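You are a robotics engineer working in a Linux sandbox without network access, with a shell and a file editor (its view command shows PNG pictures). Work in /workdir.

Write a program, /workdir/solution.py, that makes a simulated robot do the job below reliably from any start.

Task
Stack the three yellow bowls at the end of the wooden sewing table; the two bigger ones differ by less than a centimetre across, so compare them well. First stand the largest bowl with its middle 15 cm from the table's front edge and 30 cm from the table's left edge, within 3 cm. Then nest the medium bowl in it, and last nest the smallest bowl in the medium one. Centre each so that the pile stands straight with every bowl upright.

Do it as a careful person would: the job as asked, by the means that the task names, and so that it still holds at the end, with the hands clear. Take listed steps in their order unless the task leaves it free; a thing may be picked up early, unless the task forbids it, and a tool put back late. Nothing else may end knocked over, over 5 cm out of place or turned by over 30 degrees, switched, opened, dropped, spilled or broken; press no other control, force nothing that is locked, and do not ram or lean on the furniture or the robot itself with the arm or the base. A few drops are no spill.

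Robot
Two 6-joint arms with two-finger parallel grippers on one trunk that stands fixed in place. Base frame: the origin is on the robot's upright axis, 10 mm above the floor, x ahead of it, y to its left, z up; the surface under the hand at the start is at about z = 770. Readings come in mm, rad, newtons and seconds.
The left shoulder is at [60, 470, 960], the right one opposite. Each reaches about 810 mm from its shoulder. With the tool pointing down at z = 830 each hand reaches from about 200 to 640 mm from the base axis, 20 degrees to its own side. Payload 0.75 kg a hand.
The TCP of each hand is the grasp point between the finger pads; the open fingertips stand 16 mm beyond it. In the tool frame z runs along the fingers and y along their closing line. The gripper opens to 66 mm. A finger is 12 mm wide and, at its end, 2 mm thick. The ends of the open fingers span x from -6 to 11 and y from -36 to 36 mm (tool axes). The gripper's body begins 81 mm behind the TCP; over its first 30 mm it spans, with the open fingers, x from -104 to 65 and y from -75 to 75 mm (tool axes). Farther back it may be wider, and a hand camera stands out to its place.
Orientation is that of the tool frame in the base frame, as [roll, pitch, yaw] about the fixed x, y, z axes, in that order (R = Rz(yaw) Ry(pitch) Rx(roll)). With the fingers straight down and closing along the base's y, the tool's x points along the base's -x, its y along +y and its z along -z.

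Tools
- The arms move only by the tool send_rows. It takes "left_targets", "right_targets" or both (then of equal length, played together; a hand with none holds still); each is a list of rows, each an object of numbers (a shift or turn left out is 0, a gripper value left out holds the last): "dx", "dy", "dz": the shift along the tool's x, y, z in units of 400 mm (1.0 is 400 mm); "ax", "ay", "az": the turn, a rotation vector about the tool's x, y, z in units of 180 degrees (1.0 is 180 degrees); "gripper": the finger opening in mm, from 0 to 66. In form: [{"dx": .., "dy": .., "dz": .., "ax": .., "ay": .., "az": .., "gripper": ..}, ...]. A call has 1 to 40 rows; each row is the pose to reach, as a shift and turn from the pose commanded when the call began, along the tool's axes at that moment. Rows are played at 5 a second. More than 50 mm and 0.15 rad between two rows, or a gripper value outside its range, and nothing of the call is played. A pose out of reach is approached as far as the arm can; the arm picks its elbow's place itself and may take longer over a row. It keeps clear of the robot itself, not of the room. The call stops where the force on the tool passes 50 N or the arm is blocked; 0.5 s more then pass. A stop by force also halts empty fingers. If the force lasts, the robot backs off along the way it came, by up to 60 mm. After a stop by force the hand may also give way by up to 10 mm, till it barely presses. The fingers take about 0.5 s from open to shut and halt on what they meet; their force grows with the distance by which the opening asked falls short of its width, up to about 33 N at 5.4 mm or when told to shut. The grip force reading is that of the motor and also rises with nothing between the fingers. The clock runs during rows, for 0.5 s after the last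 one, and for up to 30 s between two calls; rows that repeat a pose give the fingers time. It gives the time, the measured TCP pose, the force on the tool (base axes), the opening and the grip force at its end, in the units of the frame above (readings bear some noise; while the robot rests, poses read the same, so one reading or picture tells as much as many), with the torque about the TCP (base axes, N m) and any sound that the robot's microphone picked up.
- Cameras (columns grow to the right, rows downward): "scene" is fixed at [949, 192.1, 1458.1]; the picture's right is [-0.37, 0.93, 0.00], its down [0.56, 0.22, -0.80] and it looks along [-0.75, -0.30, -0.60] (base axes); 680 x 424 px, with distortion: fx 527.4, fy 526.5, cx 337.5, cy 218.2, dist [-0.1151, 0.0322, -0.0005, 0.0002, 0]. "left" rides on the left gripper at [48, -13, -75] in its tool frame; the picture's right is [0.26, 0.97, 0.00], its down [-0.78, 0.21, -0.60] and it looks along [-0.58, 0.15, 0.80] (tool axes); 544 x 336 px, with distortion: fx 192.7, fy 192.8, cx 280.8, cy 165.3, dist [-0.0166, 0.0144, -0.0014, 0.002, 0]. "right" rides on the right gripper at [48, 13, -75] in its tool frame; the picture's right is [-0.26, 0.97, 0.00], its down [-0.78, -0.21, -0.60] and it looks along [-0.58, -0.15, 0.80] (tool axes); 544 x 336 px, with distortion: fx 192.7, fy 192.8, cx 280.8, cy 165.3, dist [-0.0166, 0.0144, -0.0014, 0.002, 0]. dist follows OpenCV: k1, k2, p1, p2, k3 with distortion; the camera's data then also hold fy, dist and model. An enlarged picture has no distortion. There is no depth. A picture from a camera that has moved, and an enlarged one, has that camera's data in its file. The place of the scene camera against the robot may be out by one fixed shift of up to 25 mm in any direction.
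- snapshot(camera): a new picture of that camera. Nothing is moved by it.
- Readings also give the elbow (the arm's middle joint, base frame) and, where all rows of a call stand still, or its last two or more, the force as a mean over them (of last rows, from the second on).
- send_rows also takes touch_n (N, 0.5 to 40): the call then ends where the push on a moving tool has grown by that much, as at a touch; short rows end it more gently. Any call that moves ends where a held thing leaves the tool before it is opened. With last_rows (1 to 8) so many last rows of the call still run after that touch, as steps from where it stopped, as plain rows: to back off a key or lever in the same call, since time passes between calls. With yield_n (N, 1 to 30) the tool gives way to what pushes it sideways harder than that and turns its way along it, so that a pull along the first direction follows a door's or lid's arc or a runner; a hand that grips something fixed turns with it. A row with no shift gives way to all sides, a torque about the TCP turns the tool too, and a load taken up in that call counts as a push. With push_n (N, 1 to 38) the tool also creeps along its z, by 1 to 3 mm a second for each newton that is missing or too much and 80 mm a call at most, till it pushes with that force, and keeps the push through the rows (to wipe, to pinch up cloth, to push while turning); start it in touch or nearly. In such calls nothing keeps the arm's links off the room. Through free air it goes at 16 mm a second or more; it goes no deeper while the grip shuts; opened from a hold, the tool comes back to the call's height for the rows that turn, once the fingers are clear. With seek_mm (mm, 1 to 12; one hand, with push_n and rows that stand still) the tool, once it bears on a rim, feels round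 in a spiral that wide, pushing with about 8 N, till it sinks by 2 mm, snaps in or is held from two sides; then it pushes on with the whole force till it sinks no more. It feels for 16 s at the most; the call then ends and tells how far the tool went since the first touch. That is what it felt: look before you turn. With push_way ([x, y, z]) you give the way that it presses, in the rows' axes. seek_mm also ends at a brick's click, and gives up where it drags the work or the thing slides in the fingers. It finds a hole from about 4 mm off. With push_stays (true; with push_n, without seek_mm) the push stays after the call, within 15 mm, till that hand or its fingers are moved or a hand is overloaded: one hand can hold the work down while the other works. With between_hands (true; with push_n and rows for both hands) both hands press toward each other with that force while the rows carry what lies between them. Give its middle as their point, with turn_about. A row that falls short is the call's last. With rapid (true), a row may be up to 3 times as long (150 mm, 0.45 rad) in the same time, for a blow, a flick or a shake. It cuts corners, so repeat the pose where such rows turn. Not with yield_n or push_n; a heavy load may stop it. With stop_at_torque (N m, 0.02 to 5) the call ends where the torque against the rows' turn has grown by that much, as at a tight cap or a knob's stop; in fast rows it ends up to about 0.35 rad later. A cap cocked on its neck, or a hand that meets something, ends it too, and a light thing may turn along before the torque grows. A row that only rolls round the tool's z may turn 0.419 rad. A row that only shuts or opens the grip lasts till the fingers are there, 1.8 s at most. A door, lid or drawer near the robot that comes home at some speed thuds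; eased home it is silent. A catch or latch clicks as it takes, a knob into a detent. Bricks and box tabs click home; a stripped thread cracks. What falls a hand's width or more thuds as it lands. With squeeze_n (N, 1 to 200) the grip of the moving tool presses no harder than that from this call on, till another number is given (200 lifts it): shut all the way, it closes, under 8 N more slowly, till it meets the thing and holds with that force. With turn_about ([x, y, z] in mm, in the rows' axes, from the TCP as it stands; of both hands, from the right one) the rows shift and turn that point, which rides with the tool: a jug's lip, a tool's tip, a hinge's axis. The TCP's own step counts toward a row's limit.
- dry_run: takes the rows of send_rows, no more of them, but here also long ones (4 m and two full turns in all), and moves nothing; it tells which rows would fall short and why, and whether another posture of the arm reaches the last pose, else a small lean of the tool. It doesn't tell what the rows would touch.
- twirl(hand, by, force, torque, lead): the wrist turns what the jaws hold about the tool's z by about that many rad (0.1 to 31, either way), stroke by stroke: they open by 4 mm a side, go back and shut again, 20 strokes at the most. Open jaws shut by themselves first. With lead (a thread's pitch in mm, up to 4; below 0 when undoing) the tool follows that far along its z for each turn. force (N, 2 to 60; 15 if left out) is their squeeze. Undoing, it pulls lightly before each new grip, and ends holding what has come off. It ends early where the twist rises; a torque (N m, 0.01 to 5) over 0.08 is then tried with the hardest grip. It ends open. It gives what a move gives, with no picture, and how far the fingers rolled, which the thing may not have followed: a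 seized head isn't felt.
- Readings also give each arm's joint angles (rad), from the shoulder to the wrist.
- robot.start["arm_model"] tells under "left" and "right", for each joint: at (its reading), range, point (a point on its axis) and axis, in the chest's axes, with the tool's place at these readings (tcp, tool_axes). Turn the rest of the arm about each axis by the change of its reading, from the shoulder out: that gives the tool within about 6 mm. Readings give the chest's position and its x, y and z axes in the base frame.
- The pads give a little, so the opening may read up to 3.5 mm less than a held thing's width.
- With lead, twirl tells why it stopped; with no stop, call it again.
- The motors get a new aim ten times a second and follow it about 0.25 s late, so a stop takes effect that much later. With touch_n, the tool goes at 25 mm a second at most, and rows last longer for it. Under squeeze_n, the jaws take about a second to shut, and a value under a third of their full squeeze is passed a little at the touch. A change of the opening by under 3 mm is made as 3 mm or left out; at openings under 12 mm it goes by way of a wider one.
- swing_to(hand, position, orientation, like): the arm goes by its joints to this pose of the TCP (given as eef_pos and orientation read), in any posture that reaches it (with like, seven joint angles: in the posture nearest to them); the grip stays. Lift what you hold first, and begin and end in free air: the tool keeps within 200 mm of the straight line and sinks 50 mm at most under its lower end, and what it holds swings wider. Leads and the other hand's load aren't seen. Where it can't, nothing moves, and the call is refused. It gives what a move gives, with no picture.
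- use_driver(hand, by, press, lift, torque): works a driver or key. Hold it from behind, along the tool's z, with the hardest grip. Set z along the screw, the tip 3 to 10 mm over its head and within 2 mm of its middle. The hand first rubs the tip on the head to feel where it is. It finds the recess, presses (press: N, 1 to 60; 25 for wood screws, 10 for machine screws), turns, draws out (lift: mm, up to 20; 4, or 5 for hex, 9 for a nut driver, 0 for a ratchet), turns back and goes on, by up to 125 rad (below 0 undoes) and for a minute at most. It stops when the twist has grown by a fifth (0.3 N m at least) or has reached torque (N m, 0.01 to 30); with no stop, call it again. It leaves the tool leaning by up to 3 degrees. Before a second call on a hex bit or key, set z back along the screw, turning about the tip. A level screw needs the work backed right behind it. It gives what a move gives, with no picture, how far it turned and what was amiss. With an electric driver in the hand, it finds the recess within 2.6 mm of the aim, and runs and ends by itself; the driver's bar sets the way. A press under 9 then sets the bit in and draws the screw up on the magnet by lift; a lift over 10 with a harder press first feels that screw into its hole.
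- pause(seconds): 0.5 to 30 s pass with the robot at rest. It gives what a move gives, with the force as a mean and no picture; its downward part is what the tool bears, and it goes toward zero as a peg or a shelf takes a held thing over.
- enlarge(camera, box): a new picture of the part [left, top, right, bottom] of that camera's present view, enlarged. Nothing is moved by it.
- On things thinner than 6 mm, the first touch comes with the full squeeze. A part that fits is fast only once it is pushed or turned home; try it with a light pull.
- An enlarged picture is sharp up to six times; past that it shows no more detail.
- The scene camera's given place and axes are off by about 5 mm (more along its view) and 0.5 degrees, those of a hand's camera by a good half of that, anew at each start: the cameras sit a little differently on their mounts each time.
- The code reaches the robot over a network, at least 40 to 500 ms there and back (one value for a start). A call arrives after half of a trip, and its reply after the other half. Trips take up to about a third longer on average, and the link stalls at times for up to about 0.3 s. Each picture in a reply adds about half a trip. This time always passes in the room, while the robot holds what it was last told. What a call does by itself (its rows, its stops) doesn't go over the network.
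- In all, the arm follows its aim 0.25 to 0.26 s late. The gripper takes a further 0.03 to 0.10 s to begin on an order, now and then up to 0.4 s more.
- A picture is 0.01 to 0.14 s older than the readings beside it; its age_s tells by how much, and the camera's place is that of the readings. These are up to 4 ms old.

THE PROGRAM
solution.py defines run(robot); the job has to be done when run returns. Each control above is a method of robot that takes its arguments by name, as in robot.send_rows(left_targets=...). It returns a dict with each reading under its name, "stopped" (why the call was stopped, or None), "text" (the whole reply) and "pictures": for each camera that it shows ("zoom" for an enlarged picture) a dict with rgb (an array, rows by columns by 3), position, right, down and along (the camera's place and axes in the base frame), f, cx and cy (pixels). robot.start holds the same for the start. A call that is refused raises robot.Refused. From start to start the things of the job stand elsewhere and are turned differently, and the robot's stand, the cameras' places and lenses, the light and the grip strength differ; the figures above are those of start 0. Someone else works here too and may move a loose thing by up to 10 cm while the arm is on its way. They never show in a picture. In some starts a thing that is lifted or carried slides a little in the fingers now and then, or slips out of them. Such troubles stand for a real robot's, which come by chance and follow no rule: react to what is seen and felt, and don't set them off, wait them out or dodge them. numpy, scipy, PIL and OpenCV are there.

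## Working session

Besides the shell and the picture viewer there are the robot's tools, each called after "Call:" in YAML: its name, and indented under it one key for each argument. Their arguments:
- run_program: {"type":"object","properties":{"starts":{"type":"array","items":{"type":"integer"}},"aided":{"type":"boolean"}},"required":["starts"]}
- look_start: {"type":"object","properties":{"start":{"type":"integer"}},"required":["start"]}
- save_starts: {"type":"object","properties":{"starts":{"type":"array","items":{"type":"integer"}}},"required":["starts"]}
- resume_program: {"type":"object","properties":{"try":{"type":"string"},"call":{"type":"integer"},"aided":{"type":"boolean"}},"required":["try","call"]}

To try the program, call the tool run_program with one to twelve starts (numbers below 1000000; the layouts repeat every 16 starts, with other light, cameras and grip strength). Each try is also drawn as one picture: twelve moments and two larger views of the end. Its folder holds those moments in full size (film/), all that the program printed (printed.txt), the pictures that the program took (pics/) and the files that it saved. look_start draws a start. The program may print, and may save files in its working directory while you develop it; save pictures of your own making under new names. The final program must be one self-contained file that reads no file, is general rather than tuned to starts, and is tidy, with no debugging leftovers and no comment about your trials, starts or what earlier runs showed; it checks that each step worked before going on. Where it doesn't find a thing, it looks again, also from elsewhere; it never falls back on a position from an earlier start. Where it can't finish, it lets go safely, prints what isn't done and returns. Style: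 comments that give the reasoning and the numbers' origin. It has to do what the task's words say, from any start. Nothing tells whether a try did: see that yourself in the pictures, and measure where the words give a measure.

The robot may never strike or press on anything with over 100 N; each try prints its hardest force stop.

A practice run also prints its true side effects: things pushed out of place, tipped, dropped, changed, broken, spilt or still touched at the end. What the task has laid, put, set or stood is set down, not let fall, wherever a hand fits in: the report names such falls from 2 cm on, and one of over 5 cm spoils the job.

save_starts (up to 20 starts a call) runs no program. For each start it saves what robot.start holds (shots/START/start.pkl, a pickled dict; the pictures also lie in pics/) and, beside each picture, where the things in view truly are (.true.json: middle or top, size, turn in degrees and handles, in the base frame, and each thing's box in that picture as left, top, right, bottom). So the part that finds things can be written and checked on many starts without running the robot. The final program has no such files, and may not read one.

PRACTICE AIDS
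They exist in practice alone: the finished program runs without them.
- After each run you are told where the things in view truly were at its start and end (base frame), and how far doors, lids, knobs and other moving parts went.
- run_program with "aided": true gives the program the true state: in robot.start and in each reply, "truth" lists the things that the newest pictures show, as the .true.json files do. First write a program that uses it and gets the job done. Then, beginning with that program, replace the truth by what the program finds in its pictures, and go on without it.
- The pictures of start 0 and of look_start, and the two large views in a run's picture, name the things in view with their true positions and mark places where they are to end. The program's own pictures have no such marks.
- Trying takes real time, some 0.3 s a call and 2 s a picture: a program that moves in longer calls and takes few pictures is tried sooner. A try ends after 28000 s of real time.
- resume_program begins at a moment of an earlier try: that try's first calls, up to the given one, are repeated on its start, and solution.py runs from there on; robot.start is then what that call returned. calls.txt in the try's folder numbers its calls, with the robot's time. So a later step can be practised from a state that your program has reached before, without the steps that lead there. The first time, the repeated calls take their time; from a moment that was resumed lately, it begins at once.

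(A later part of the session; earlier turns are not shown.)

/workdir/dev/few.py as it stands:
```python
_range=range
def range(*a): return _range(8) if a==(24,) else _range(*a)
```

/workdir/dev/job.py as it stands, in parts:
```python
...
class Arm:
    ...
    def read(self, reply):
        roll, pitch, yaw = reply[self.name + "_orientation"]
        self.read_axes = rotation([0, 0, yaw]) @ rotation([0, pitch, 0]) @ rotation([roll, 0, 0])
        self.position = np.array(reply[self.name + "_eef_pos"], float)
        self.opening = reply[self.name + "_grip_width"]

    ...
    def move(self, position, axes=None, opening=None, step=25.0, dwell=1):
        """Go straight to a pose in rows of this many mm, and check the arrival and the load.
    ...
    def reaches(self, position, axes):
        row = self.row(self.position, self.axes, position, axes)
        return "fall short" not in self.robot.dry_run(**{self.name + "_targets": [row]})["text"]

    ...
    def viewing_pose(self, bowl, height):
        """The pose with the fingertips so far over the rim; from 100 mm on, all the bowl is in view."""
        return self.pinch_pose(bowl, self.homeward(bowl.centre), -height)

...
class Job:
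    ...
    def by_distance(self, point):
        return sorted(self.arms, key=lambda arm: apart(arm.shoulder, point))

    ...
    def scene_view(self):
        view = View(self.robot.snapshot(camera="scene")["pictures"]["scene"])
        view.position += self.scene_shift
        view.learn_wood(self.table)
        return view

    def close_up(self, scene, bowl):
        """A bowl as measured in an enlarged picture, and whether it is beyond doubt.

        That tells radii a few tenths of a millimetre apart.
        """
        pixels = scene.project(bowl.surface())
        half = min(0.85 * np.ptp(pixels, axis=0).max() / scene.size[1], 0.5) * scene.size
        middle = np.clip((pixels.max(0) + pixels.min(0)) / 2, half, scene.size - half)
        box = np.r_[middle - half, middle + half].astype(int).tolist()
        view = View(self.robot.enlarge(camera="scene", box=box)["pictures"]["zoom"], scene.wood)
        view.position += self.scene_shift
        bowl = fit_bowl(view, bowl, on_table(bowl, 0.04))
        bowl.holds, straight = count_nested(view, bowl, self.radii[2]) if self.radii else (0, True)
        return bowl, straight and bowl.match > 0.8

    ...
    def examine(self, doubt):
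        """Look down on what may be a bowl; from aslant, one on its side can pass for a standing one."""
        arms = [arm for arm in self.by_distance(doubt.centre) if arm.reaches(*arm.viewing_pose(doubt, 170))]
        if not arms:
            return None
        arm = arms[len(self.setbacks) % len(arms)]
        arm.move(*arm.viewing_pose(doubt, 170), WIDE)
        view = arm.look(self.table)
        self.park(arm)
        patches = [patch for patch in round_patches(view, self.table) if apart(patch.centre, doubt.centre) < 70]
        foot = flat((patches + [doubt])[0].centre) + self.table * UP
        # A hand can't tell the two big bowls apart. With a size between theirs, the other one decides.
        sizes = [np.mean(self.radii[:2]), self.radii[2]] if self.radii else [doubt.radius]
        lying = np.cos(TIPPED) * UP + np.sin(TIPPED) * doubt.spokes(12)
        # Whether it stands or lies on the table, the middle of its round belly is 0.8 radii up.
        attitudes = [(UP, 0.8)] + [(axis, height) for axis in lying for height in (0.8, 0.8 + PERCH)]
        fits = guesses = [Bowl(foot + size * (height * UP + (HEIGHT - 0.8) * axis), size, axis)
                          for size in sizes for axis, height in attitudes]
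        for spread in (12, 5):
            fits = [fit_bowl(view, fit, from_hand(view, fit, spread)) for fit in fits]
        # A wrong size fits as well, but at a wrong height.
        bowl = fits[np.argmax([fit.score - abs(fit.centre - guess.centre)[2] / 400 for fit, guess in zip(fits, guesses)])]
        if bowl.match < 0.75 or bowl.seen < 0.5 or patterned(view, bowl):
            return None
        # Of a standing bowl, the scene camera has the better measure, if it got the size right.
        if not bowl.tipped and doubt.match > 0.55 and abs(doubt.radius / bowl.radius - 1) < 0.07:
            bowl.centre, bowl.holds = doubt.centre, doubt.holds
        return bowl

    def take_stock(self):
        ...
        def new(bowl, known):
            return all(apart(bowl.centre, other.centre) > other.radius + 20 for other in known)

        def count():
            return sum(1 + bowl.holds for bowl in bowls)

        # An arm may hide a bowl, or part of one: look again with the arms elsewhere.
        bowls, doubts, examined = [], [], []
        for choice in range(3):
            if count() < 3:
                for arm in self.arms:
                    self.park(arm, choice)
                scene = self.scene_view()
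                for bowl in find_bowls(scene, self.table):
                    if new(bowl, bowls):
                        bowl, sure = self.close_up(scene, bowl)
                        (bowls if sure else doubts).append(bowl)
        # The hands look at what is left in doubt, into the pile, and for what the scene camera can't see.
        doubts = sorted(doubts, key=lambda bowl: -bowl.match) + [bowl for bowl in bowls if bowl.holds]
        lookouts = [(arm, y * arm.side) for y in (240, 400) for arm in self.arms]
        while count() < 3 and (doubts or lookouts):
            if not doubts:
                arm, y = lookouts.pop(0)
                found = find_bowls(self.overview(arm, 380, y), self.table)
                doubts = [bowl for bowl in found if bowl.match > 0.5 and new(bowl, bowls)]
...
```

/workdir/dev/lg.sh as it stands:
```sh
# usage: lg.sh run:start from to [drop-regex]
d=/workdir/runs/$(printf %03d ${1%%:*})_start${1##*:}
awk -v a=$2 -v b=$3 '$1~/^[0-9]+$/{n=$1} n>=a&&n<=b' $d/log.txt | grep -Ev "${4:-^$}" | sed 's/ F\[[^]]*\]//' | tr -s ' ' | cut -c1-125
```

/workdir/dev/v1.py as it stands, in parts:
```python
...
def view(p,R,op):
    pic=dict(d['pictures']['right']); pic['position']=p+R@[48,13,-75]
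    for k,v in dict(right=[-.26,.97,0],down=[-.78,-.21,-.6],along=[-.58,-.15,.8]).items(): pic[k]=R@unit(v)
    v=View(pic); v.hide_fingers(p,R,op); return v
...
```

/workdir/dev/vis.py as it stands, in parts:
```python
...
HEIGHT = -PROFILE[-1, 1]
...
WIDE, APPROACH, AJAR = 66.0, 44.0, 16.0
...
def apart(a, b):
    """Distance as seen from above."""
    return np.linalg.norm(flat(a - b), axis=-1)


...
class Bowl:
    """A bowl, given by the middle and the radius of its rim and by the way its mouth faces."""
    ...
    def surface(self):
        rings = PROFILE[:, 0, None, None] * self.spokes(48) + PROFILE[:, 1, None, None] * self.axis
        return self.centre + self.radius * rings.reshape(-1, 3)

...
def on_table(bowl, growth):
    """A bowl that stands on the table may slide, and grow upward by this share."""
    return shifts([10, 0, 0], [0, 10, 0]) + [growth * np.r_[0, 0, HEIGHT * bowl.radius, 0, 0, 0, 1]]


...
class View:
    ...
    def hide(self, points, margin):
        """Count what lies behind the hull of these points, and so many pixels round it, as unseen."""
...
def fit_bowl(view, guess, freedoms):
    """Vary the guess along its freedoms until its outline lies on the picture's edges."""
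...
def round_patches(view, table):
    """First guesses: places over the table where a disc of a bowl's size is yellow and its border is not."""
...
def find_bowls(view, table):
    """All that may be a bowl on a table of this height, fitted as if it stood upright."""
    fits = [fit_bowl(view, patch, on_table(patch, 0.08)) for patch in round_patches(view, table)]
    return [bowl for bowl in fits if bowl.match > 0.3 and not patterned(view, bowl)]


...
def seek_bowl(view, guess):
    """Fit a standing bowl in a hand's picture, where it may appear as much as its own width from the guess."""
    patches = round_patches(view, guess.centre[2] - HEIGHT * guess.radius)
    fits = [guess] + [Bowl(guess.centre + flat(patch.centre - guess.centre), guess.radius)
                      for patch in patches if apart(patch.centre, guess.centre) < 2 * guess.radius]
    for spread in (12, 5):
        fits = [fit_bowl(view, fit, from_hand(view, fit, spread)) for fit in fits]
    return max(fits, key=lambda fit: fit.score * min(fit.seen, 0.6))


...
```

```bash
cd /workdir/dev && sh lg.sh 27:28 14 110 'park|close_up'
```

```text
 15 t124 r examine<_e n22 at [ 295 -139 1042] err [ 2.5 -3.2 -11.3] w65.7 
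 17 fit examine [352.1 -51. 894.5] R73.6 axis [-46.8 -58. 66.6] d [ -8.6 -13.4 22. ] m0.95 s0.86
 stock [([352, -51], 73.6, 0, True)]
 19 t135 r pick<nest n18 at [224 -56 966] err [ 1.1 -1.7 -5.4] w43.7 
 20 fit seek [367.4 -41.5 879. ] R71.7 tilt [-0.4 3.9] d [ 15.3 9.5 -15.5] m0.71 s1.00
 21 t139 r pick<nest n16 at [305 15 914] err [-1.6 2.3 -0.7] w43.7 
 TRUE l [366 -36 830] tilt 0 foot 786 R 73.5
 TRUE m [377 -25 881] tilt 47 foot 838 R 69.75
 22 fit sight [372.2 -35.7 873.1] R71.7 tilt [ 0.7 -1. ] d [ 5.2 2.3 -6. ] m0.76 s0.81 l err [5.7 1. 1.6]
 23 t142 r pick<nest n6 at [318 6 870] err [-1.2 -2.2 -1.6] w43.7 
 TRUE l [367 -31 830] tilt 0 foot 786 R 73.5
 TRUE m [380 -22 881] tilt 47 foot 838 R 69.75
 24 fit sight [372.9 -32.2 873.5] R71.7 tilt [ 0.3 -0.2] d [ 0.4 3.9 -0.7] m0.75 s0.77 l err [ 5.7 -1. 1.9]
 25 t143 r settle<pick n2 at [321 12 870] err [ 1.2 1.1 -0.5] w43.7 
 26 t150 r pick<nest n5 at [322 12 870] err [ 1. 0. -0.2] w23.1 
 27 t152 r pick<nest n5 at [320 11 890] err [ -1.6 -0.6 -10.5] w20.8 
 TRUE l [349 -34 839] tilt 17 foot 794 R 73.5
 TRUE m [376 -23 882] tilt 30 foot 840 R 69.75
 28 fit inspect_load [374.7 -31.9 893. ] R71.7 tilt [0.9 1.2] d [ 1.9 1.3 -2.2] m0.36 s0.70 l err [25.1 1.2 12.5]
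 28 fit inspect_load [375.4 -32.6 890.3] R71.7 tilt [0.6 2.3] d [0.3 2.7 7.6] m0.38 s0.69 l err [25.9 -0.3 9.7]
 depth 19
 29 t154 r carry_low<nest n5 at [319 10 930] err [-0.9 -0.4 -6.4] w20.6 
 30 t156 r carry_low<nest n18 at [322 -1 906] err [-111.4 195.7 -41. ] w29.4 stopped in row 3 (right hand): the force on the 
Setback: the right arm fell short (stopped in row 3 (right hand): the force on the tool passed its limit at 50 N (the reading
 31 t158 r put_back<run n6 at [320 1 869] err [-1.8 2.1 1.7] w20.8 
 TRUE l [357 -63 841] tilt 25 foot 796 R 73.5
 TRUE m [355 -61 847] tilt 25 foot 804 R 69.75
 33 t160 r release<release n5 at [320 1 867] err [-0.3 -0.1 -2. ] w15.8 
 34 t162 r release<release n8 at [318 7 916] err [ 2.5 0.3 -0.7] w15.8 
 TRUE l [359 -50 830] tilt 0 foot 786 R 73.5
 TRUE m [359 -50 837] tilt 1 foot 794 R 69.75
 51 t199 l examine<_e n31 at [ 260 -87 1008] err [ 4.8 2. -23.1] w65.9 
 53 fit examine [ 288.7 -181.7 844.6] R57.3 axis [ 0.6 82.2 56.9] d [ 0.2 2. -5.6] m0.99 s0.94
 stock [([289, -182], 57.3, 0, True)]
 54 t212 r set_upright<step n20 at [ 288 -186 980] err [ 1.1 -3.4 -7.1] w15.5 
 55 fit sight [ 294.7 -172.7 856. ] R57.3 tilt [-1.2 45.6] d [ 5.9 8.9 11.4] m0.45 s0.96 s err [ 7.4 -17. 17. ]
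Setback: the bowl is not where it was seen last.
 70 t240 r examine<_e n17 at [ 225 -266 1024] err [-0.4 -3.4 -6.3] w65.9 
 72 fit examine [ 288.4 -183.7 850.1] R57.3 axis [ -0.5 1.1 100. ] d [0. 0. 0.] m0.94 s1.00
 stock [([360, -50], 76.0, 1, False), ([288, -184], 57.3, 0, False)]
 74 t249 r pick<stand n16 at [269 -86 974] err [ 3.7 -1.4 -5.5] w44.1 
 75 fit seek [368.9 -46. 872.2] R75.4 tilt [2.2 3.2] d [ 9.2 4.2 -0.4] m0.97 s0.85
 76 t252 r pick<stand n7 at [293 -70 905] err [-1.9 -0.2 -0. ] w44.1 
 77 fit sight [368.5 -44.6 874.2] R75.4 tilt [-0.7 2.1] d [-2.7 -2. -1.8] m0.94 s0.76 l err [10. 3.8 0.5]
 78 t254 r pick<stand n6 at [301 -68 864] err [-0.1 -0. -0.6] w44.1 
 79 fit sight [366.5 -44.2 870. ] R75.4 tilt [2. 0.9] d [-1.7 -0.3 -4.2] m0.73 s0.67 l err [ 6. 5.2 -3.7]
 80 t262 r pick<stand n5 at [302 -68 863] err [ 1. 0.1 -0.9] w8.2 
 81 t263 r pick<stand n2 at [301 -69 864] err [-1.1 -1.2 -7. ] w8.2 
 TRUE l [363 -54 831] tilt 1 foot 786 R 73.5
 TRUE m [363 -54 838] tilt 0 foot 796 R 69.75
 82 fit inspect_load [368.4 -49.6 878. ] R75.4 tilt [-0.5 1.4] d [-0.6 -5.1 9.1] m0.97 s0.36 l err [5.8 3.3 3.3]
 82 fit inspect_load [372.3 -47.2 862.5] R75.4 tilt [-1.3 0.5] d [ 0.5 -3.7 6.2] m0.62 s0.45 l err [ 10.3 6.4 -12.2]
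 depth 29
 83 t270 r carry_low<stand n27 at [326 -75 868] err [-1.5 0. 1.3] w8.4 
 TRUE l [368 -23 832] tilt 4 foot 788 R 73.5
 TRUE m [369 -23 839] tilt 3 foot 796 R 69.75
 84 fit inspect_load [368.1 -17.5 874.6] R75.4 tilt [0.5 1.3] d [ 0.8 -1.5 2.2] m0.89 s0.42 l err [-0.3 4.5 -1.2]
 84 fit inspect_load [371.1 -17.6 869.9] R75.4 tilt [-0.4 -1.2] d [ 2.3 -4.1 10.2] m0.91 s0.40 l err [ 3.3 6.3 -5.8]
 depth 17
 85 t271 r settle<stand n3 at [326 -80 872] err [-0.3 -1.2 -6.5] w8.4 
 86 t273 r settle<stand n2 at [327 -79 878] err [ 0.9 -0.6 -0.7] w8.4 
 87 t274 r stand<step n3 at [327 -79 874] err [ 0.2 -0.6 4.2] w8.4 
 TRUE l [368 -28 837] tilt 4 foot 792 R 73.5
 TRUE m [369 -28 844] tilt 3 foot 802 R 69.75
 89 t276 r release<release n5 at [327 -78 874] err [ 0.8 0.7 -0.2] w16.4 
 90 t279 r release<release n8 at [326 -81 931] err [1.5 2.4 7.6] w16.4 
 TRUE l [371 -23 830] tilt 0 foot 786 R 73.5
 TRUE m [371 -23 837] tilt 1 foot 794 R 69.75
 stock [([371, -23], 75.7, 1, False), ([289, -183], 57.2, 0, False)]
 98 t294 r pick<nest n16 at [ 274 -270 960] err [-0.1 -3.4 -3.8] w44.1 
 99 fit seek [ 289.4 -175.6 851.3] R57.3 tilt [0.3 0.5] d [0.4 7.4 0.9] m0.93 s0.87
100 t296 r pick<nest n7 at [ 279 -238 889] err [0.9 0.5 1. ] w44.1 
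 101 fit sight [ 287.2 -179.4 851.5] R57.3 tilt [-0.2 0.2] d [-2.5 -4.4 -0.4] m1.00 s0.81 s err [-0.7 2.5 -0.5]
102 t299 r pick<nest n6 at [ 277 -233 849] err [-0.3 0.4 0.7] w44.1 
 103 fit sight [ 284.8 -181.2 851.3] R57.3 tilt [-0.5 -0.4] d [-2.3 -1.8 -0.3] m0.95 s0.76 s err [-2.9 1.1 -0.7]
104 t301 r pick<nest n5 at [ 277 -233 849] err [-0.6 0.6 -0.2] w4.4 
105 t303 r pick<nest n5 at [ 276 -233 877] err [-0.9 -0.2 -2. ] w4.2 
 TRUE s [ 292 -180 845] tilt 3 foot 812 R 56.25
 106 fit inspect_load [ 289.1 -178.5 878.7] R57.3 tilt [0.9 1.3] d [ 4.2 0.7 -4.1] m0.98 s0.56 s err [-3.4 0.8 0.6]
 106 fit inspect_load [ 289.3 -177.3 876.2] R57.3 tilt [ 0.1 -0.4] d [ 3.9 -1.1 6. ] m0.94 s0.60 s err [-2.8 2.9 -1.9]
 depth 18
107 t305 r carry_low<nest n2 at [ 276 -233 882] err [0.1 0.1 0. ] w4.2 
108 t308 r carry_low<nest n11 at [ 383 -192 884] err [-26.3 -8.2 1.1] w0.0 stopped in row 9 (right hand): the held thing left
Setback: the bowl is not in the fingers.
 TRUE s [ 374 -178 819] tilt 0 foot 786 R 56.25
```

```bash
cd /workdir/dev && sh lg.sh 27:28 35 73 'park|TRUE' | grep -E "close_up|stock"; sh lg.sh 27:28 109 161 'park|close_up|settle|release|sight|seek' | head -50; cat t21.py; python3 t21.py 27:28 52 20
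```

```text
 39 fit close_up [359.6 -50. 872.5] R76.0 tilt [0. 0.] d [0.1 0.5 1.2] m0.99 s1.00 l err [ 0.6 -0. -1.5]
 40 fit close_up [ 288.6 -183.7 850.2] R57.0 tilt [0. 0.] d [1.8 1.3 0. ] m0.72 s1.00 s err [ 0.6 -1.7 -1.7]
 44 fit close_up [ 288.5 -183.8 850.2] R57.0 tilt [0. 0.] d [ 1.6 1.1 -0. ] m0.72 s1.00 s err [ 0.5 -1.8 -1.7]
 48 fit close_up [ 288.5 -183.8 850.2] R57.0 tilt [0. 0.] d [1.7 1.1 0. ] m0.72 s1.00 s err [ 0.5 -1.8 -1.7]
 stock [([289, -182], 57.3, 0, True)]
 58 fit close_up [359.6 -50.2 872.6] R76.0 tilt [0. 0.] d [0.1 0.3 1.3] m0.99 s1.00 l err [ 0.6 -0.2 -1.5]
 59 fit close_up [ 288.6 -183.8 850.2] R57.1 tilt [0. 0.] d [1.8 1.2 0.1] m0.72 s1.00 s err [ 0.6 -1.8 -1.7]
 63 fit close_up [ 288.4 -183.7 850.1] R56.9 tilt [0. 0.] d [ 1.7 1.2 -0.1] m0.73 s1.00 s err [ 0.4 -1.7 -1.8]
 67 fit close_up [ 288.5 -183.6 850.2] R57.1 tilt [0. 0.] d [ 1.5 1.2 -0.1] m0.72 s1.00 s err [ 0.5 -1.6 -1.7]
 stock [([360, -50], 76.0, 1, False), ([288, -184], 57.3, 0, False)]
 TRUE s [ 374 -178 819] tilt 0 foot 786 R 56.25
 stock [([372, -23], 75.8, 1, False), ([376, -179], 56.7, 0, False)]
115 t318 r pick<nest n10 at [ 312 -236 959] err [ 1.1 -3. -4.3] w43.9 
117 t321 r pick<nest n7 at [ 332 -211 885] err [0.4 0.8 1.3] w43.9 
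119 t323 r pick<nest n5 at [ 336 -209 845] err [-0. 0.3 -0.2] w43.9 
121 t326 r pick<nest n5 at [ 336 -209 845] err [-0.6 -0.4 -0.7] w3.4 
122 t328 r pick<nest n5 at [ 336 -208 874] err [ 0.1 0.7 -0.6] w3.6 
 TRUE s [ 381 -177 833] tilt 3 foot 800 R 56.25
 123 fit inspect_load [ 382.4 -174.3 866.4] R57.3 tilt [1.8 1. ] d [ 5.1 -1. -13.6] m0.92 s0.61 s err [0.3 2.1 0.4]
 123 fit inspect_load [ 383.4 -173.4 863.7] R57.3 tilt [0.3 0.6] d [ 3.7 -2.2 -3.7] m0.96 s0.62 s err [ 2.2 3.3 -2.3]
 depth 6
Setback: the bowl has slid toward the fingertips.
124 t330 r put_back<run n4 at [ 337 -208 859] err [1.4 0.6 3.3] w3.4 
 TRUE s [ 383 -176 819] tilt 1 foot 786 R 56.25
 TRUE s [ 383 -175 819] tilt 0 foot 786 R 56.25
 stock [([371, -23], 75.8, 1, False), ([385, -176], 56.7, 0, False)]
134 t345 r pick<nest n14 at [ 356 -259 961] err [ 0.2 -3.7 -2.1] w44.1 
136 t348 r pick<nest n7 at [ 362 -227 880] err [-0.2 0.4 0.2] w44.1 
138 t350 r pick<nest n5 at [ 363 -222 844] err [ 0.2 -0.2 -0.5] w44.1 
140 t353 r pick<nest n5 at [ 363 -222 843] err [-0.5 -0.1 -0.5] w3.8 
141 t355 r pick<nest n5 at [ 362 -223 870] err [-0.5 -0.6 -3.5] w3.8 
 TRUE s [ 381 -172 844] tilt 1 foot 811 R 56.25
 142 fit inspect_load [ 378.4 -169.5 874.5] R57.3 tilt [-0.3 1.5] d [-2.7 2.2 -0.5] m0.93 s0.53 s err [-2.5 1.7 -2.5]
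 142 fit inspect_load [ 378.7 -168.2 871.9] R57.3 tilt [-1.4 0.1] d [-3.4 0.5 9.5] m0.93 s0.53 s err [-1.5 3.7 -5.1]
 depth 22
143 t358 r carry_low<nest n8 at [ 413 -187 872] err [-0.6 -0.4 0.9] w3.4 
 TRUE s [ 455 -153 845] tilt 1 foot 812 R 56.25
 144 fit inspect_load [ 453.8 -150.3 879.3] R57.3 tilt [-0.5 -0.5] d [-1.8 2.8 0.3] m0.93 s0.52 s err [-0.9 3. 1.2]
 144 fit inspect_load [ 454.8 -149.1 876.9] R57.3 tilt [-2. -1.1] d [-3.4 1.8 10.5] m0.91 s0.52 s err [ 0.9 4.5 -1.2]
 depth 22
145 t360 r nest<step n6 at [ 414 -187 952] err [ 0.2 0.8 -3.5] w3.4 
146 t363 r nest<step n9 at [342 -66 959] err [ 1.7 -1.6 2.3] w3.4 
 TRUE s [370 -21 931] tilt 2 foot 898 R 56.25
 147 fit inspect_load [369.8 -18.9 964.2] R57.3 tilt [-0.4 0.1] d [-2.7 1.9 -0.6] m0.76 s0.52 s err [0. 2. 0.2]
 147 fit inspect_load [370.7 -17.7 961.8] R57.3 tilt [-1.6 -0.9] d [-3.7 0.5 9.5] m0.80 s0.52 s err [ 1.6 3.9 -2.2]
 depth 21
 147 fit nest [372.2 -14.2 869.8] R75.4 tilt [0. 0.] d [ 4. 2.9 -0.3] m0.89 s0.38 l err [ 1.2 8.8 -4. ]
 TRUE s [372 -16 901] tilt 2 foot 868 R 56.25
 149 fit inspect_load [371.5 -14.2 934.3] R57.3 tilt [-0.4 0.1] d [-2.7 1.9 -0.5] m0.80 s0.52 s err [-0.2 1.7 0.3]
 149 fit inspect_load [372.2 -12.9 932. ] R57.3 tilt [-1.6 -0.7] d [-3.9 0.6 9.7] m0.78 s0.52 s err [ 1.1 3.5 -2.1]
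 depth 21
 149 fit nest [373. -15.5 870.2] R75.4 tilt [0. 0.] d [ 0.8 -1.3 0.4] m1.00 s0.29 l err [ 2. 7.5 -3.5]
 TRUE l [372 -22 830] tilt 0 foot 786 R 73.5
 TRUE m [372 -22 837] tilt 1 foot 794 R 69.75
 TRUE s [374 -18 842] tilt 5 foot 809 R 56.25
 TRUE s [374 -19 833] tilt 1 foot 800 R 56.25
 stock [([372, -22], 75.7, 2, False)]
Done: the three bowls stand nested at their place.
from rp import *
d=rundir(sys.argv[1]); s=open(d+'/solution.py').read(); open('/tmp/r.py','w').write(s[:s.index('_r2=run')])
_i=Replay.__init__
def init(s,d):
    s.d=d; s.L=pickle.load(open(d+'/log.pkl','rb')); s.i=0; k=[i for i,l in enumerate(s.L) if l[2]['pictures']]
    nums=sorted({f.split('/')[-1].split('_')[0] for f in glob.glob(d+'/pics/*.png')},key=int)[-len(k):]; s.num=dict(zip(k,nums)); s.start=s.get(0)
Replay.__init__=init
m=replay(sys.argv[1],'/tmp/r.py'); ns=[int(x) for x in sys.argv[2:]]
for n in ns:
    F=sorted([f for f in m.FITS if f['n']==n],key=lambda f:-f['fit'].score)
    for f in F[:3]: b=f['fit']; print(n,b.centre,round(b.radius),100*b.axis,round(b.match,2),round(b.score,2),round(b.seen,2))
    for f in F[1:]:
        if f['who']=='examine': m.FITS=[g for g in m.FITS if g is not f]
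show(m,ns,len(ns))
20 [367.4 -41.5 879. ] 72 [-0.6  6.8 99.8] 0.71 0.43 1.0
20 [366.6 -41.8 879.9] 72 [-0.6  5.7 99.8] 0.7 0.4 1.0
20 [356.6 -56.9 912.3] 72 [-39.  -62.3  67.8] 0.49 0.34 0.84
```

View /workdir/dev/a.png

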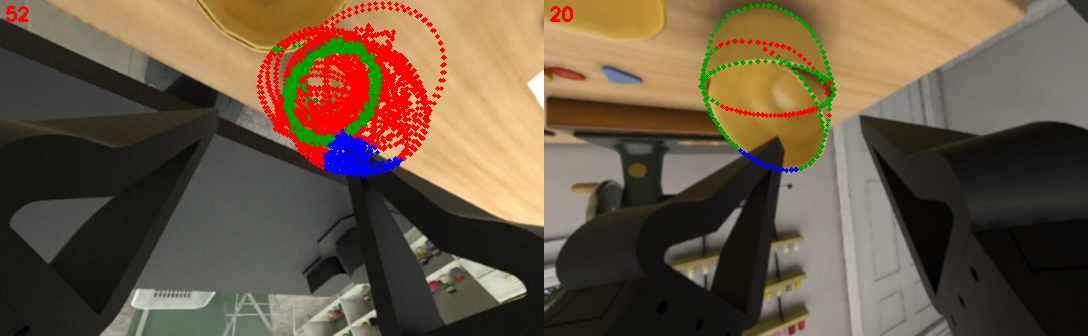

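```bash
cd /workdir/dev && grep -h "close_up" ../runs/017_start28/log.txt | tr -s ' ' | cut -c1-110; cat t19.py t20.py; sed -n 1,80p rp.py; python3 t21.py 27:28 40 >/dev/null
```

```text
 4 fit close_up [336.6 176.2 866.6] R73.4 tilt [0. 0.] d [0.2 0.6 0.2] m0.93 s1.00 m err [-14.4 2.2 -3.9]
 5 fit close_up [ 436.3 -232.1 871.1] R77.2 tilt [0. 0.] d [0.9 2. 0.9] m0.94 s1.00 l err [ -8.7 -12.1 -3.7]
 6 fit close_up [ 274.5 -191.9 849.2] R58.6 tilt [0. 0.] d [2. 1.8 0.2] m1.00 s1.00 s err [-13.5 -9.9 -3.7]
 19 fit close_up [ 447.1 -222. 871.9] R75.4 tilt [0. 0.] d [0.6 1.6 0.8] m0.95 s1.00 l err [ 2.1 -2. -1.8]
 20 fit close_up [349.8 177. 867.6] R71.7 tilt [0. 0.] d [0.2 0.5 0.2] m0.93 s1.00 m err [-1.2 3. -2. ]
 21 fit close_up [ 289.1 -182.7 850.5] R57.2 tilt [0. 0.] d [2.1 1.6 0.2] m1.00 s1.00 s err [ 1.1 -0.7 -1.6]
 43 fit close_up [349.8 177. 867.5] R71.7 tilt [0. 0.] d [0.3 0.6 0.2] m0.93 s1.00 m err [-1.2 3. -2. ]
 44 fit close_up [365.2 -21.6 871.8] R75.4 tilt [0. 0.] d [-0.5 0.9 0.6] m0.95 s1.00 l err [ 0.2 0.4 -1.9]
 45 fit close_up [ 288.9 -183. 850.4] R57.2 tilt [0. 0.] d [1.8 1.5 0.3] m0.88 s1.00 s err [ 0.9 -1. -1.6]
 71 fit close_up [369.8 -22.9 872.1] R75.6 tilt [0. 0.] d [-0.4 0.5 0.4] m1.00 s1.00 l err [ 0.8 1.1 -1.7]
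 72 fit close_up [ 289. -183. 850.4] R57.2 tilt [0. 0.] d [2. 1.6 0.3] m0.88 s1.00 s err [ 1. -1. -1.6]
 81 fit close_up [369.7 -23. 872. ] R75.5 tilt [0. 0.] d [-0.3 0.5 0.1] m1.00 s1.00 l err [ 0.7 1. -1.8]
 82 fit close_up [ 278.8 -246.5 850.7] R57.4 tilt [0. 0.] d [ 1.5 1.5 -0. ] m1.00 s1.00 s err [ 0.8 -1.5 -1.4]
 108 fit close_up [370.1 -21.6 872.2] R75.7 tilt [0. 0.] d [-0.5 0.4 0.2] m1.00 s1.00 l err [ 0.1 0.4 -1.7]
import pickle,glob,sys,importlib,numpy as np,cv2
from multiprocessing import Pool
np.set_printoptions(precision=2,suppress=True,linewidth=200)
m=importlib.import_module(sys.argv[1])
def mk(d,low):
    rgb=d['rgb']; v=m.View(dict(d['pic'],rgb=rgb),d['wood']); b=m.Bowl(*d['fit'][:3])
    if low:
        k=np.zeros(rgb.shape[:2],np.uint8); cv2.fillConvexPoly(k,cv2.convexHull(np.int32(np.clip(v.project(b.surface()),-1e4,1e4))),1)
        y=v.maps[...,0]-d['wood']; c=np.median(y[(k>0)&d['vis']]); k=cv2.GaussianBlur(np.float32(cv2.dilate(k,np.ones((9,9)))),(0,0),1.5)
        rgb=np.float32(rgb); rgb[...,2]=(rgb[...,2]+12)*np.exp(k*np.maximum(y,0)*max(0,1-.2/c))-12
        v=m.View(dict(d['pic'],rgb=rgb),d['wood']+.06)
    v.maps[...,2]=d['vis']; return v,b
def one(f):
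    o=[]
    for d in pickle.load(open(f,'rb')):
        for low in (0,1):
            real=d['r']=='19:21'; gone=d['fit'][3]<.35 and not real
            if low and (real or gone): continue
            v,b=mk(d,low); x=m.fit_bowl(v,m.Bowl(*d['guess'][:3]),d['fr'])
            o.append((d['who'][:5]+(' 21' if real else ' gone' if gone else ' low' if low else ''),np.linalg.norm(x.centre-b.centre),m.degrees_between(x.axis,b.axis),x.match))
    return o
if __name__=='__main__':
    with Pool(2) as P: o=sum(P.map(one,sorted(glob.glob('ds/*.pkl'))),[])
    for k in sorted({x[0] for x in o}):
        a=np.array([x[1:] for x in o if x[0]==k]); print(f'{k:11}',len(a),'d',np.percentile(a[:,0],[50,90,100]).round(1),'deg',np.percentile(a[:,1],[90,100]).round(1),'m',np.percentile(a[:,2],[0,10,50,100]))
from t19 import *
def one(f):
    D=[d for d in pickle.load(open(f,'rb')) if d['who']!='close_up' and d['fit'][3]>.35 and d['r']!='19:21']; o=[]
    for low in (0,1):
        best={}
        for d in D:
            v,b=mk(d,low); x=m.fit_bowl(v,m.Bowl(*d['guess'][:3]),d['fr']); k=d['n'],d['who']
            mid=x.middle; t=min(d['T'].values(),key=lambda t:np.linalg.norm(mid-t['centre'])+15*abs((t['size'][0]+t['size'][1])/4-x.radius))
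            if d['who']=='nest': t=d['T']['large bowl']
            if k not in best or best[k][0]<x.score: best[k]=(x.score,mid-t['centre'],round(x.radius),v.axes)
        grp={n:r for (n,w),(_,_,r,_) in best.items() if w!='nest'}
        for (n,w),(_,e,R,A) in best.items():
            e0=np.median([x[1] for k,x in best.items() if grp[k[0]]==grp[n]],0); o.append((w[:5]+' low'*low,np.linalg.norm((e-e0)[:2]),abs(e-e0)[2]))
            if w=='nest': r=e-best[n,'inspect_load'][1]; o.append(('rel'+' low'*low,np.linalg.norm(r[:2]),abs(r[2]))); a=m.unit(m.flat(A[0])); sd=-np.sign(A[2][1]+A[1][1]); o.append((f'r{int(sd)}{R<62}'+' low'*low,r@a*sd,r@np.cross(a,m.UP)))
    return o
with Pool(2) as P: o=sum(P.map(one,sorted(glob.glob('ds/*.pkl'))),[])
for k in sorted({x[0] for x in o}):
    a=np.array([x[1:] for x in o if x[0]==k]); print(f'{k:10}',len(a),'xy',np.percentile(a[:,0],[10,50,90] if k[1] in '1-' else [50,90,100]).round(1),'z',np.percentile(a[:,1],[10,50,90] if k[1] in '1-' else [50,90,100]).round(1))
import pickle, cv2, numpy as np, glob, sys, io, contextlib, types
from mont import mont
from common import dots
class Replay:
    replay=True
    class Refused(Exception): pass
    def __init__(s,d):
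        s.d=d; s.L=pickle.load(open(d+'/log.pkl','rb')); s.i=0
        nums=sorted({f.split('/')[-1].split('_')[0] for f in glob.glob(d+'/pics/*.png')},key=int); s.num=dict(zip([i for i,l in enumerate(s.L) if l[2]['pictures']],nums)); s.start=s.get(0)
    def get(s,i):
        r=dict(s.L[i][2]); r['pictures']={c:dict(p,rgb=cv2.imread(f'{s.d}/pics/{s.num[i]}_{c}.png')[...,::-1].copy()) for c,p in r['pictures'].items()}; return r
    def __getattr__(s,name):
        def call(**kw):
            s.i+=1
            if s.i>=len(s.L) or s.L[s.i][0]!=name: raise KeyboardInterrupt(f'diverged at {s.i} {name}')
            return s.get(s.i)
        return call
def rundir(n): a,b=str(n).split(':'); return f'/workdir/runs/{int(a):03d}_start{b}'
def load(src):
    m=types.ModuleType('sol'); exec(compile(open(src).read(),src,'exec'),m.__dict__); return m
def replay(n,src=None,quiet=True):
    d=rundir(n); m=load(src or d+'/solution.py'); m.R=Replay(d)
    with contextlib.redirect_stdout(io.StringIO() if quiet else sys.stdout):
        try: m.run(m.R)
        except KeyboardInterrupt as e: print(e)
    return m
def draw(im,v,b):
    import vis
    o=np.arange(-2.5,2.6,.5); P,_,st,s=vis.evidence(v,b,o); f=st.max(1)>.25; s=s[:,5]
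    for uv,ff,ss in zip(v.project(P),f,s): dots(im,[uv],(0,160,0) if ff and ss else (0,0,255) if ss else (255,0,0),2)
def show(m,ns,cols=3,out='a.png'):
    ims=[]
    for n in ns:
        im=cv2.imread(glob.glob(f'{m.R.d}/pics/{m.R.num[n]}_*.png')[0])
        im0=im.copy()
        for f in m.FITS:
            if f['view'].rgb.shape==im.shape and (f['view'].rgb[...,::-1]==im0).all():
                v=f['view']; v.position,v.axes=f['pos'],f['axes']; draw(im,v,f['fit'])
        ims.append(cv2.resize(im,(544,336),interpolation=cv2.INTER_AREA))
    mont(ims,cols,out,ns)
if __name__=='__main__':
    show(replay(sys.argv[1]),[int(x) for x in sys.argv[2:]])
```

View /workdir/dev/a.png

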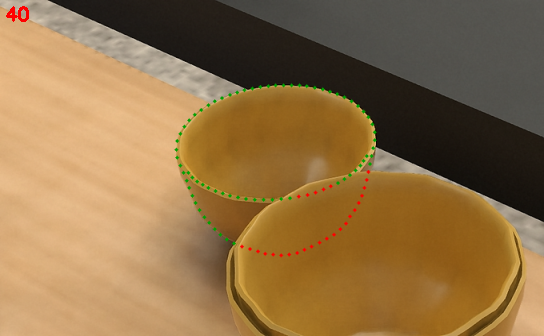

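```bash
cd /workdir/dev && cat > ed.py <<'E'
class Ed:
    def __init__(s,f): s.f=f; s.s=open(f).read()
    def rep(s,a,b):
        assert s.s.count(a)==1,(s.s.count(a),a)
        s.s=s.s.replace(a,b); open(s.f,'w').write(s.s)
J=Ed('/workdir/dev/job.py'); V=Ed('/workdir/dev/vis.py')
E
python3 - <<'E'
from ed import *
J.rep('def close_up(self, scene, bowl):','def close_up(self, scene, bowl, others):')
J.rep('''        view.position += self.scene_shift
        bowl = fit_bowl(view, bowl, on_table(bowl, 0.04))
''','''        view.position += self.scene_shift
        for other in others:
            if apart(other.centre, self.eye) < apart(bowl.centre, self.eye):
                view.hide(other.surface(), 8)
        bowl = fit_bowl(view, bowl, on_table(bowl, 0.04))
''')
J.rep('return bowl, straight and bowl.match > 0.8','return bowl, straight and bowl.match > 0.8 and bowl.seen > 0.5')
J.rep('''                for bowl in find_bowls(scene, self.table):
                    if new(bowl, bowls):
                        bowl, sure = self.close_up(scene, bowl)
''','''                for bowl in sorted(find_bowls(scene, self.table), key=lambda bowl: apart(bowl.centre, self.eye)):
                    if new(bowl, bowls):
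                        bowl, sure = self.close_up(scene, bowl, bowls)
''')
J.rep('''        arms = [arm for arm in self.by_distance(doubt.centre) if arm.reaches(*arm.viewing_pose(doubt, 170))]
''','''        spot = Bowl(doubt.centre, 0)
        arms = [arm for arm in self.by_distance(spot.centre) if arm.reaches(*arm.viewing_pose(spot, 150))]
''')
J.rep("arm.move(*arm.viewing_pose(doubt, 170), WIDE)","arm.move(*arm.viewing_pose(spot, 150), WIDE)")
V.rep('''    """Fit a standing bowl in a hand's picture, where it may appear as much as its own width from the guess."""
    patches = round_patches(view, guess.centre[2] - HEIGHT * guess.radius)
''','''    """Fit a bowl in a hand's picture; a standing one may appear as much as its own width from the guess."""
    patches = [] if guess.tipped else round_patches(view, guess.centre[2] - HEIGHT * guess.radius)
''')
E
python3 mkrun.py 17:28 few.py
```

```text
(no output)
```

Call:
resume_program:
  try: "024_start28"
  call: 63
  aided: true

```text
start 28: the program ran to its end; ended at 564 s after 273 calls; force stops 0; side effects: bowl tipped; picture: runs/028_start28/film.png
truly, at the start (base frame, mm): large bowl middle [445.0, -220.0, 830.0], turned 90.0 degrees; medium bowl middle [351.0, 174.0, 828.0], turned 154.0 degrees; small bowl middle [288.0, -182.0, 819.0], turned 176.0 degrees; marking chalk middle [536.0, -231.0, 790.0], turned -131.0 degrees; coat button middle [555.0, -289.0, 788.0], turned 113.0 degrees; pattern weight middle [555.0, -330.0, 805.0], turned 90.0 degrees; pattern weight middle [575.0, -390.0, 805.0], turned 90.0 degrees; pattern weight middle [555.0, -450.0, 805.0], turned 90.0 degrees; hem piece middle [552.0, -28.0, 786.0], its own corners [[635.0, -102.0, 786.0], [639.0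, 36.0, 787.0], [472.0, 43.0, 787.0], [468.0, -94.0, 787.0]], 100% lying open; hand crank machine crank middle [775.0, -335.0, 992.0], turned to 0.0 degrees (shut 0.0, open 360.0)
truly, at the end (base frame, mm): large bowl middle [335.0, -69.0, 830.0], turned 46.0 degrees; medium bowl middle [349.0, -73.0, 880.0], turned 72.0 degrees; small bowl middle [283.0, -188.0, 819.0], turned -179.0 degrees; pattern weight middle [555.0, -450.0, 805.0], turned 90.0 degrees; pattern weight middle [555.0, -330.0, 805.0], turned 90.0 degrees; pattern weight middle [575.0, -390.0, 805.0], turned 90.0 degrees; coat button middle [555.0, -289.0, 788.0], turned 113.0 degrees; marking chalk middle [536.0, -231.0, 790.0], turned -131.0 degrees; tracing sheet middle [574.0, -610.0, 786.0], its own corners [[664.0, -681.0, 786.0], [665.0, -541.0, 786.0], [485.0, -540.0, 786.0], [484.0, -680.0, 786.0]], 100% lying open
truly, parts that move: hand crank machine crank turns from 0 (shut) to 360 (open) degrees: 0 at the start, 0 to 0 on the way, 0 at the end; hand crank machine bobbin drawer slides from 0 (shut) to 55 (open) mm: 0 at the start, 0 to 0 on the way, 0 at the end; hand crank machine needle bar slides from 0 (shut) to 24 (open) mm: 0 at the start, 0 to 0 on the way, 0 at the end
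Setback: the bowl is not in the fingers.
Setback: the right arm fell short (no reason given).
Setback: 1 bowls are seen standing straight, not 3.
Setback: the right arm fell short (no reason given).
Setback: 1 bowls are seen standing straight, not 3.
Setback: the right arm fell short (no reason given).
Setback: 1 bowls are seen standing straight, not 3.
Setback: 1 bowls are seen standing straight, not 3.
Not done: a bowl lies on its side, and the pile is not finished.
```

```bash
cd /workdir/dev && sh lg.sh 28:28 14 100 'park|close_up' | head -60; python3 t21.py 28:28 16 20 22 24 | grep -v "^16" ; python3 - <<'E'
import cv2
im=cv2.imread('/workdir/dev/a.png'); h,w=im.shape[:2]
import numpy as np
cv2.imwrite('/workdir/dev/a.png',np.vstack([im[:,:w//2],im[:,w//2:]]))
E
```

```text
 15 t124 r examine<_e n24 at [ 342 -74 1021] err [ 4.4 -3.1 -13.1] w65.7 
 17 fit examine [355. -52.1 892. ] R73.6 axis [-42.5 -68.1 59.6] d [ -5.6 -14.4 19.4] m0.87 s0.91
 stock [([355, -52], 73.6, 0, True)]
 19 t135 r pick<nest n17 at [231 -76 959] err [ 4.6 -2.3 -7.2] w43.7 
 20 fit seek [342.5 -63.6 904.2] R71.7 tilt [-19.8 -43.1] d [-12.5 -11.5 12.2] m0.56 s0.86
 21 t138 r pick<nest n5 at [260 -51 934] err [-1.9 0.4 0.3] w43.7 
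 22 fit sight [344.3 -61.9 900.9] R71.7 tilt [-20.2 -43.7] d [ 1.8 1.6 -3.2] m0.62 s0.80 m err [-10. -5.2 -1.6]
 23 t140 r pick<nest n6 at [284 -25 906] err [-1.3 0.9 -1.8] w43.7 
 24 fit sight [346.4 -58.6 897.4] R71.7 tilt [-22.4 -42.6] d [ 2.1 3.3 -3.5] m0.53 s0.78 m err [-6.3 -2.7 -5.1]
 25 t142 r pick<nest n5 at [286 -25 907] err [ 1.5 -0.1 0.9] w0.0 stopped in row 2 (right hand): the held thing left the tool
Setback: the bowl is not in the fingers.
 TRUE l [335 -69 830] tilt 0 foot 786 R 73.5
 TRUE m [349 -73 880] tilt 47 foot 838 R 69.75
 TRUE s [ 283 -188 819] tilt 0 foot 786 R 56.25
 44 t178 l examine<_e n28 at [ 320 -32 1015] err [ 3.5 1.4 -18.6] w65.9 
 46 fit examine [343.7 -55. 891.5] R73.6 axis [34.5 66.6 66.2] d [ 9.1 13.7 19.3] m0.75 s0.94
 stock [([344, -55], 73.6, 0, True)]
 60 t195 r pick<nest n27 at [ 302 -120 1017] err [ -8.7 -115.7 -12.3] w43.9 REACH 
Setback: the right arm fell short (no reason given).
 77 t224 r examine<_e n23 at [ 314 -103 1021] err [ 2.3 -1. -12. ] w65.9 
 examine None
 82 t235 r examine<_e n11 at [ 260 -222 1006] err [ 0.6 -3.3 -5.6] w65.9 
 84 fit examine [ 284.4 -187.8 851. ] R57.3 axis [ 0.8 3.2 99.9] d [0. 0. 0.] m0.82 s1.00
 85 t245 l overview<take_stock n19 at [ 384 239 1148] err [ 4.4 -0.6 -4.6] w65.9 
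 88 t252 r overview<take_stock n11 at [ 382 -241 1152] err [ 2.5 -1. -1.4] w65.9 
 91 t258 l overview<take_stock n7 at [ 383 401 1149] err [ 3.4 1.2 -4. ] w65.9 
 94 t263 r overview<take_stock n7 at [ 383 -401 1148] err [ 2.9 -0.7 -4.6] w65.9 
Setback: 1 bowls are seen standing straight, not 3.
20 [342.5 -63.6 904.2] 72 [-34.6 -75.1  56.2] 0.56 0.33 0.86
20 [344.  -62.6 904.1] 72 [-35.2 -74.1  57.2] 0.56 0.31 0.86
22 [345.3 -60.3 899.2] 72 [-35.3 -76.3  54.2] 0.62 0.33 0.8
24 [346.4 -58.6 897.4] 72 [-39.1 -74.4  54.2] 0.53 0.29 0.78
```

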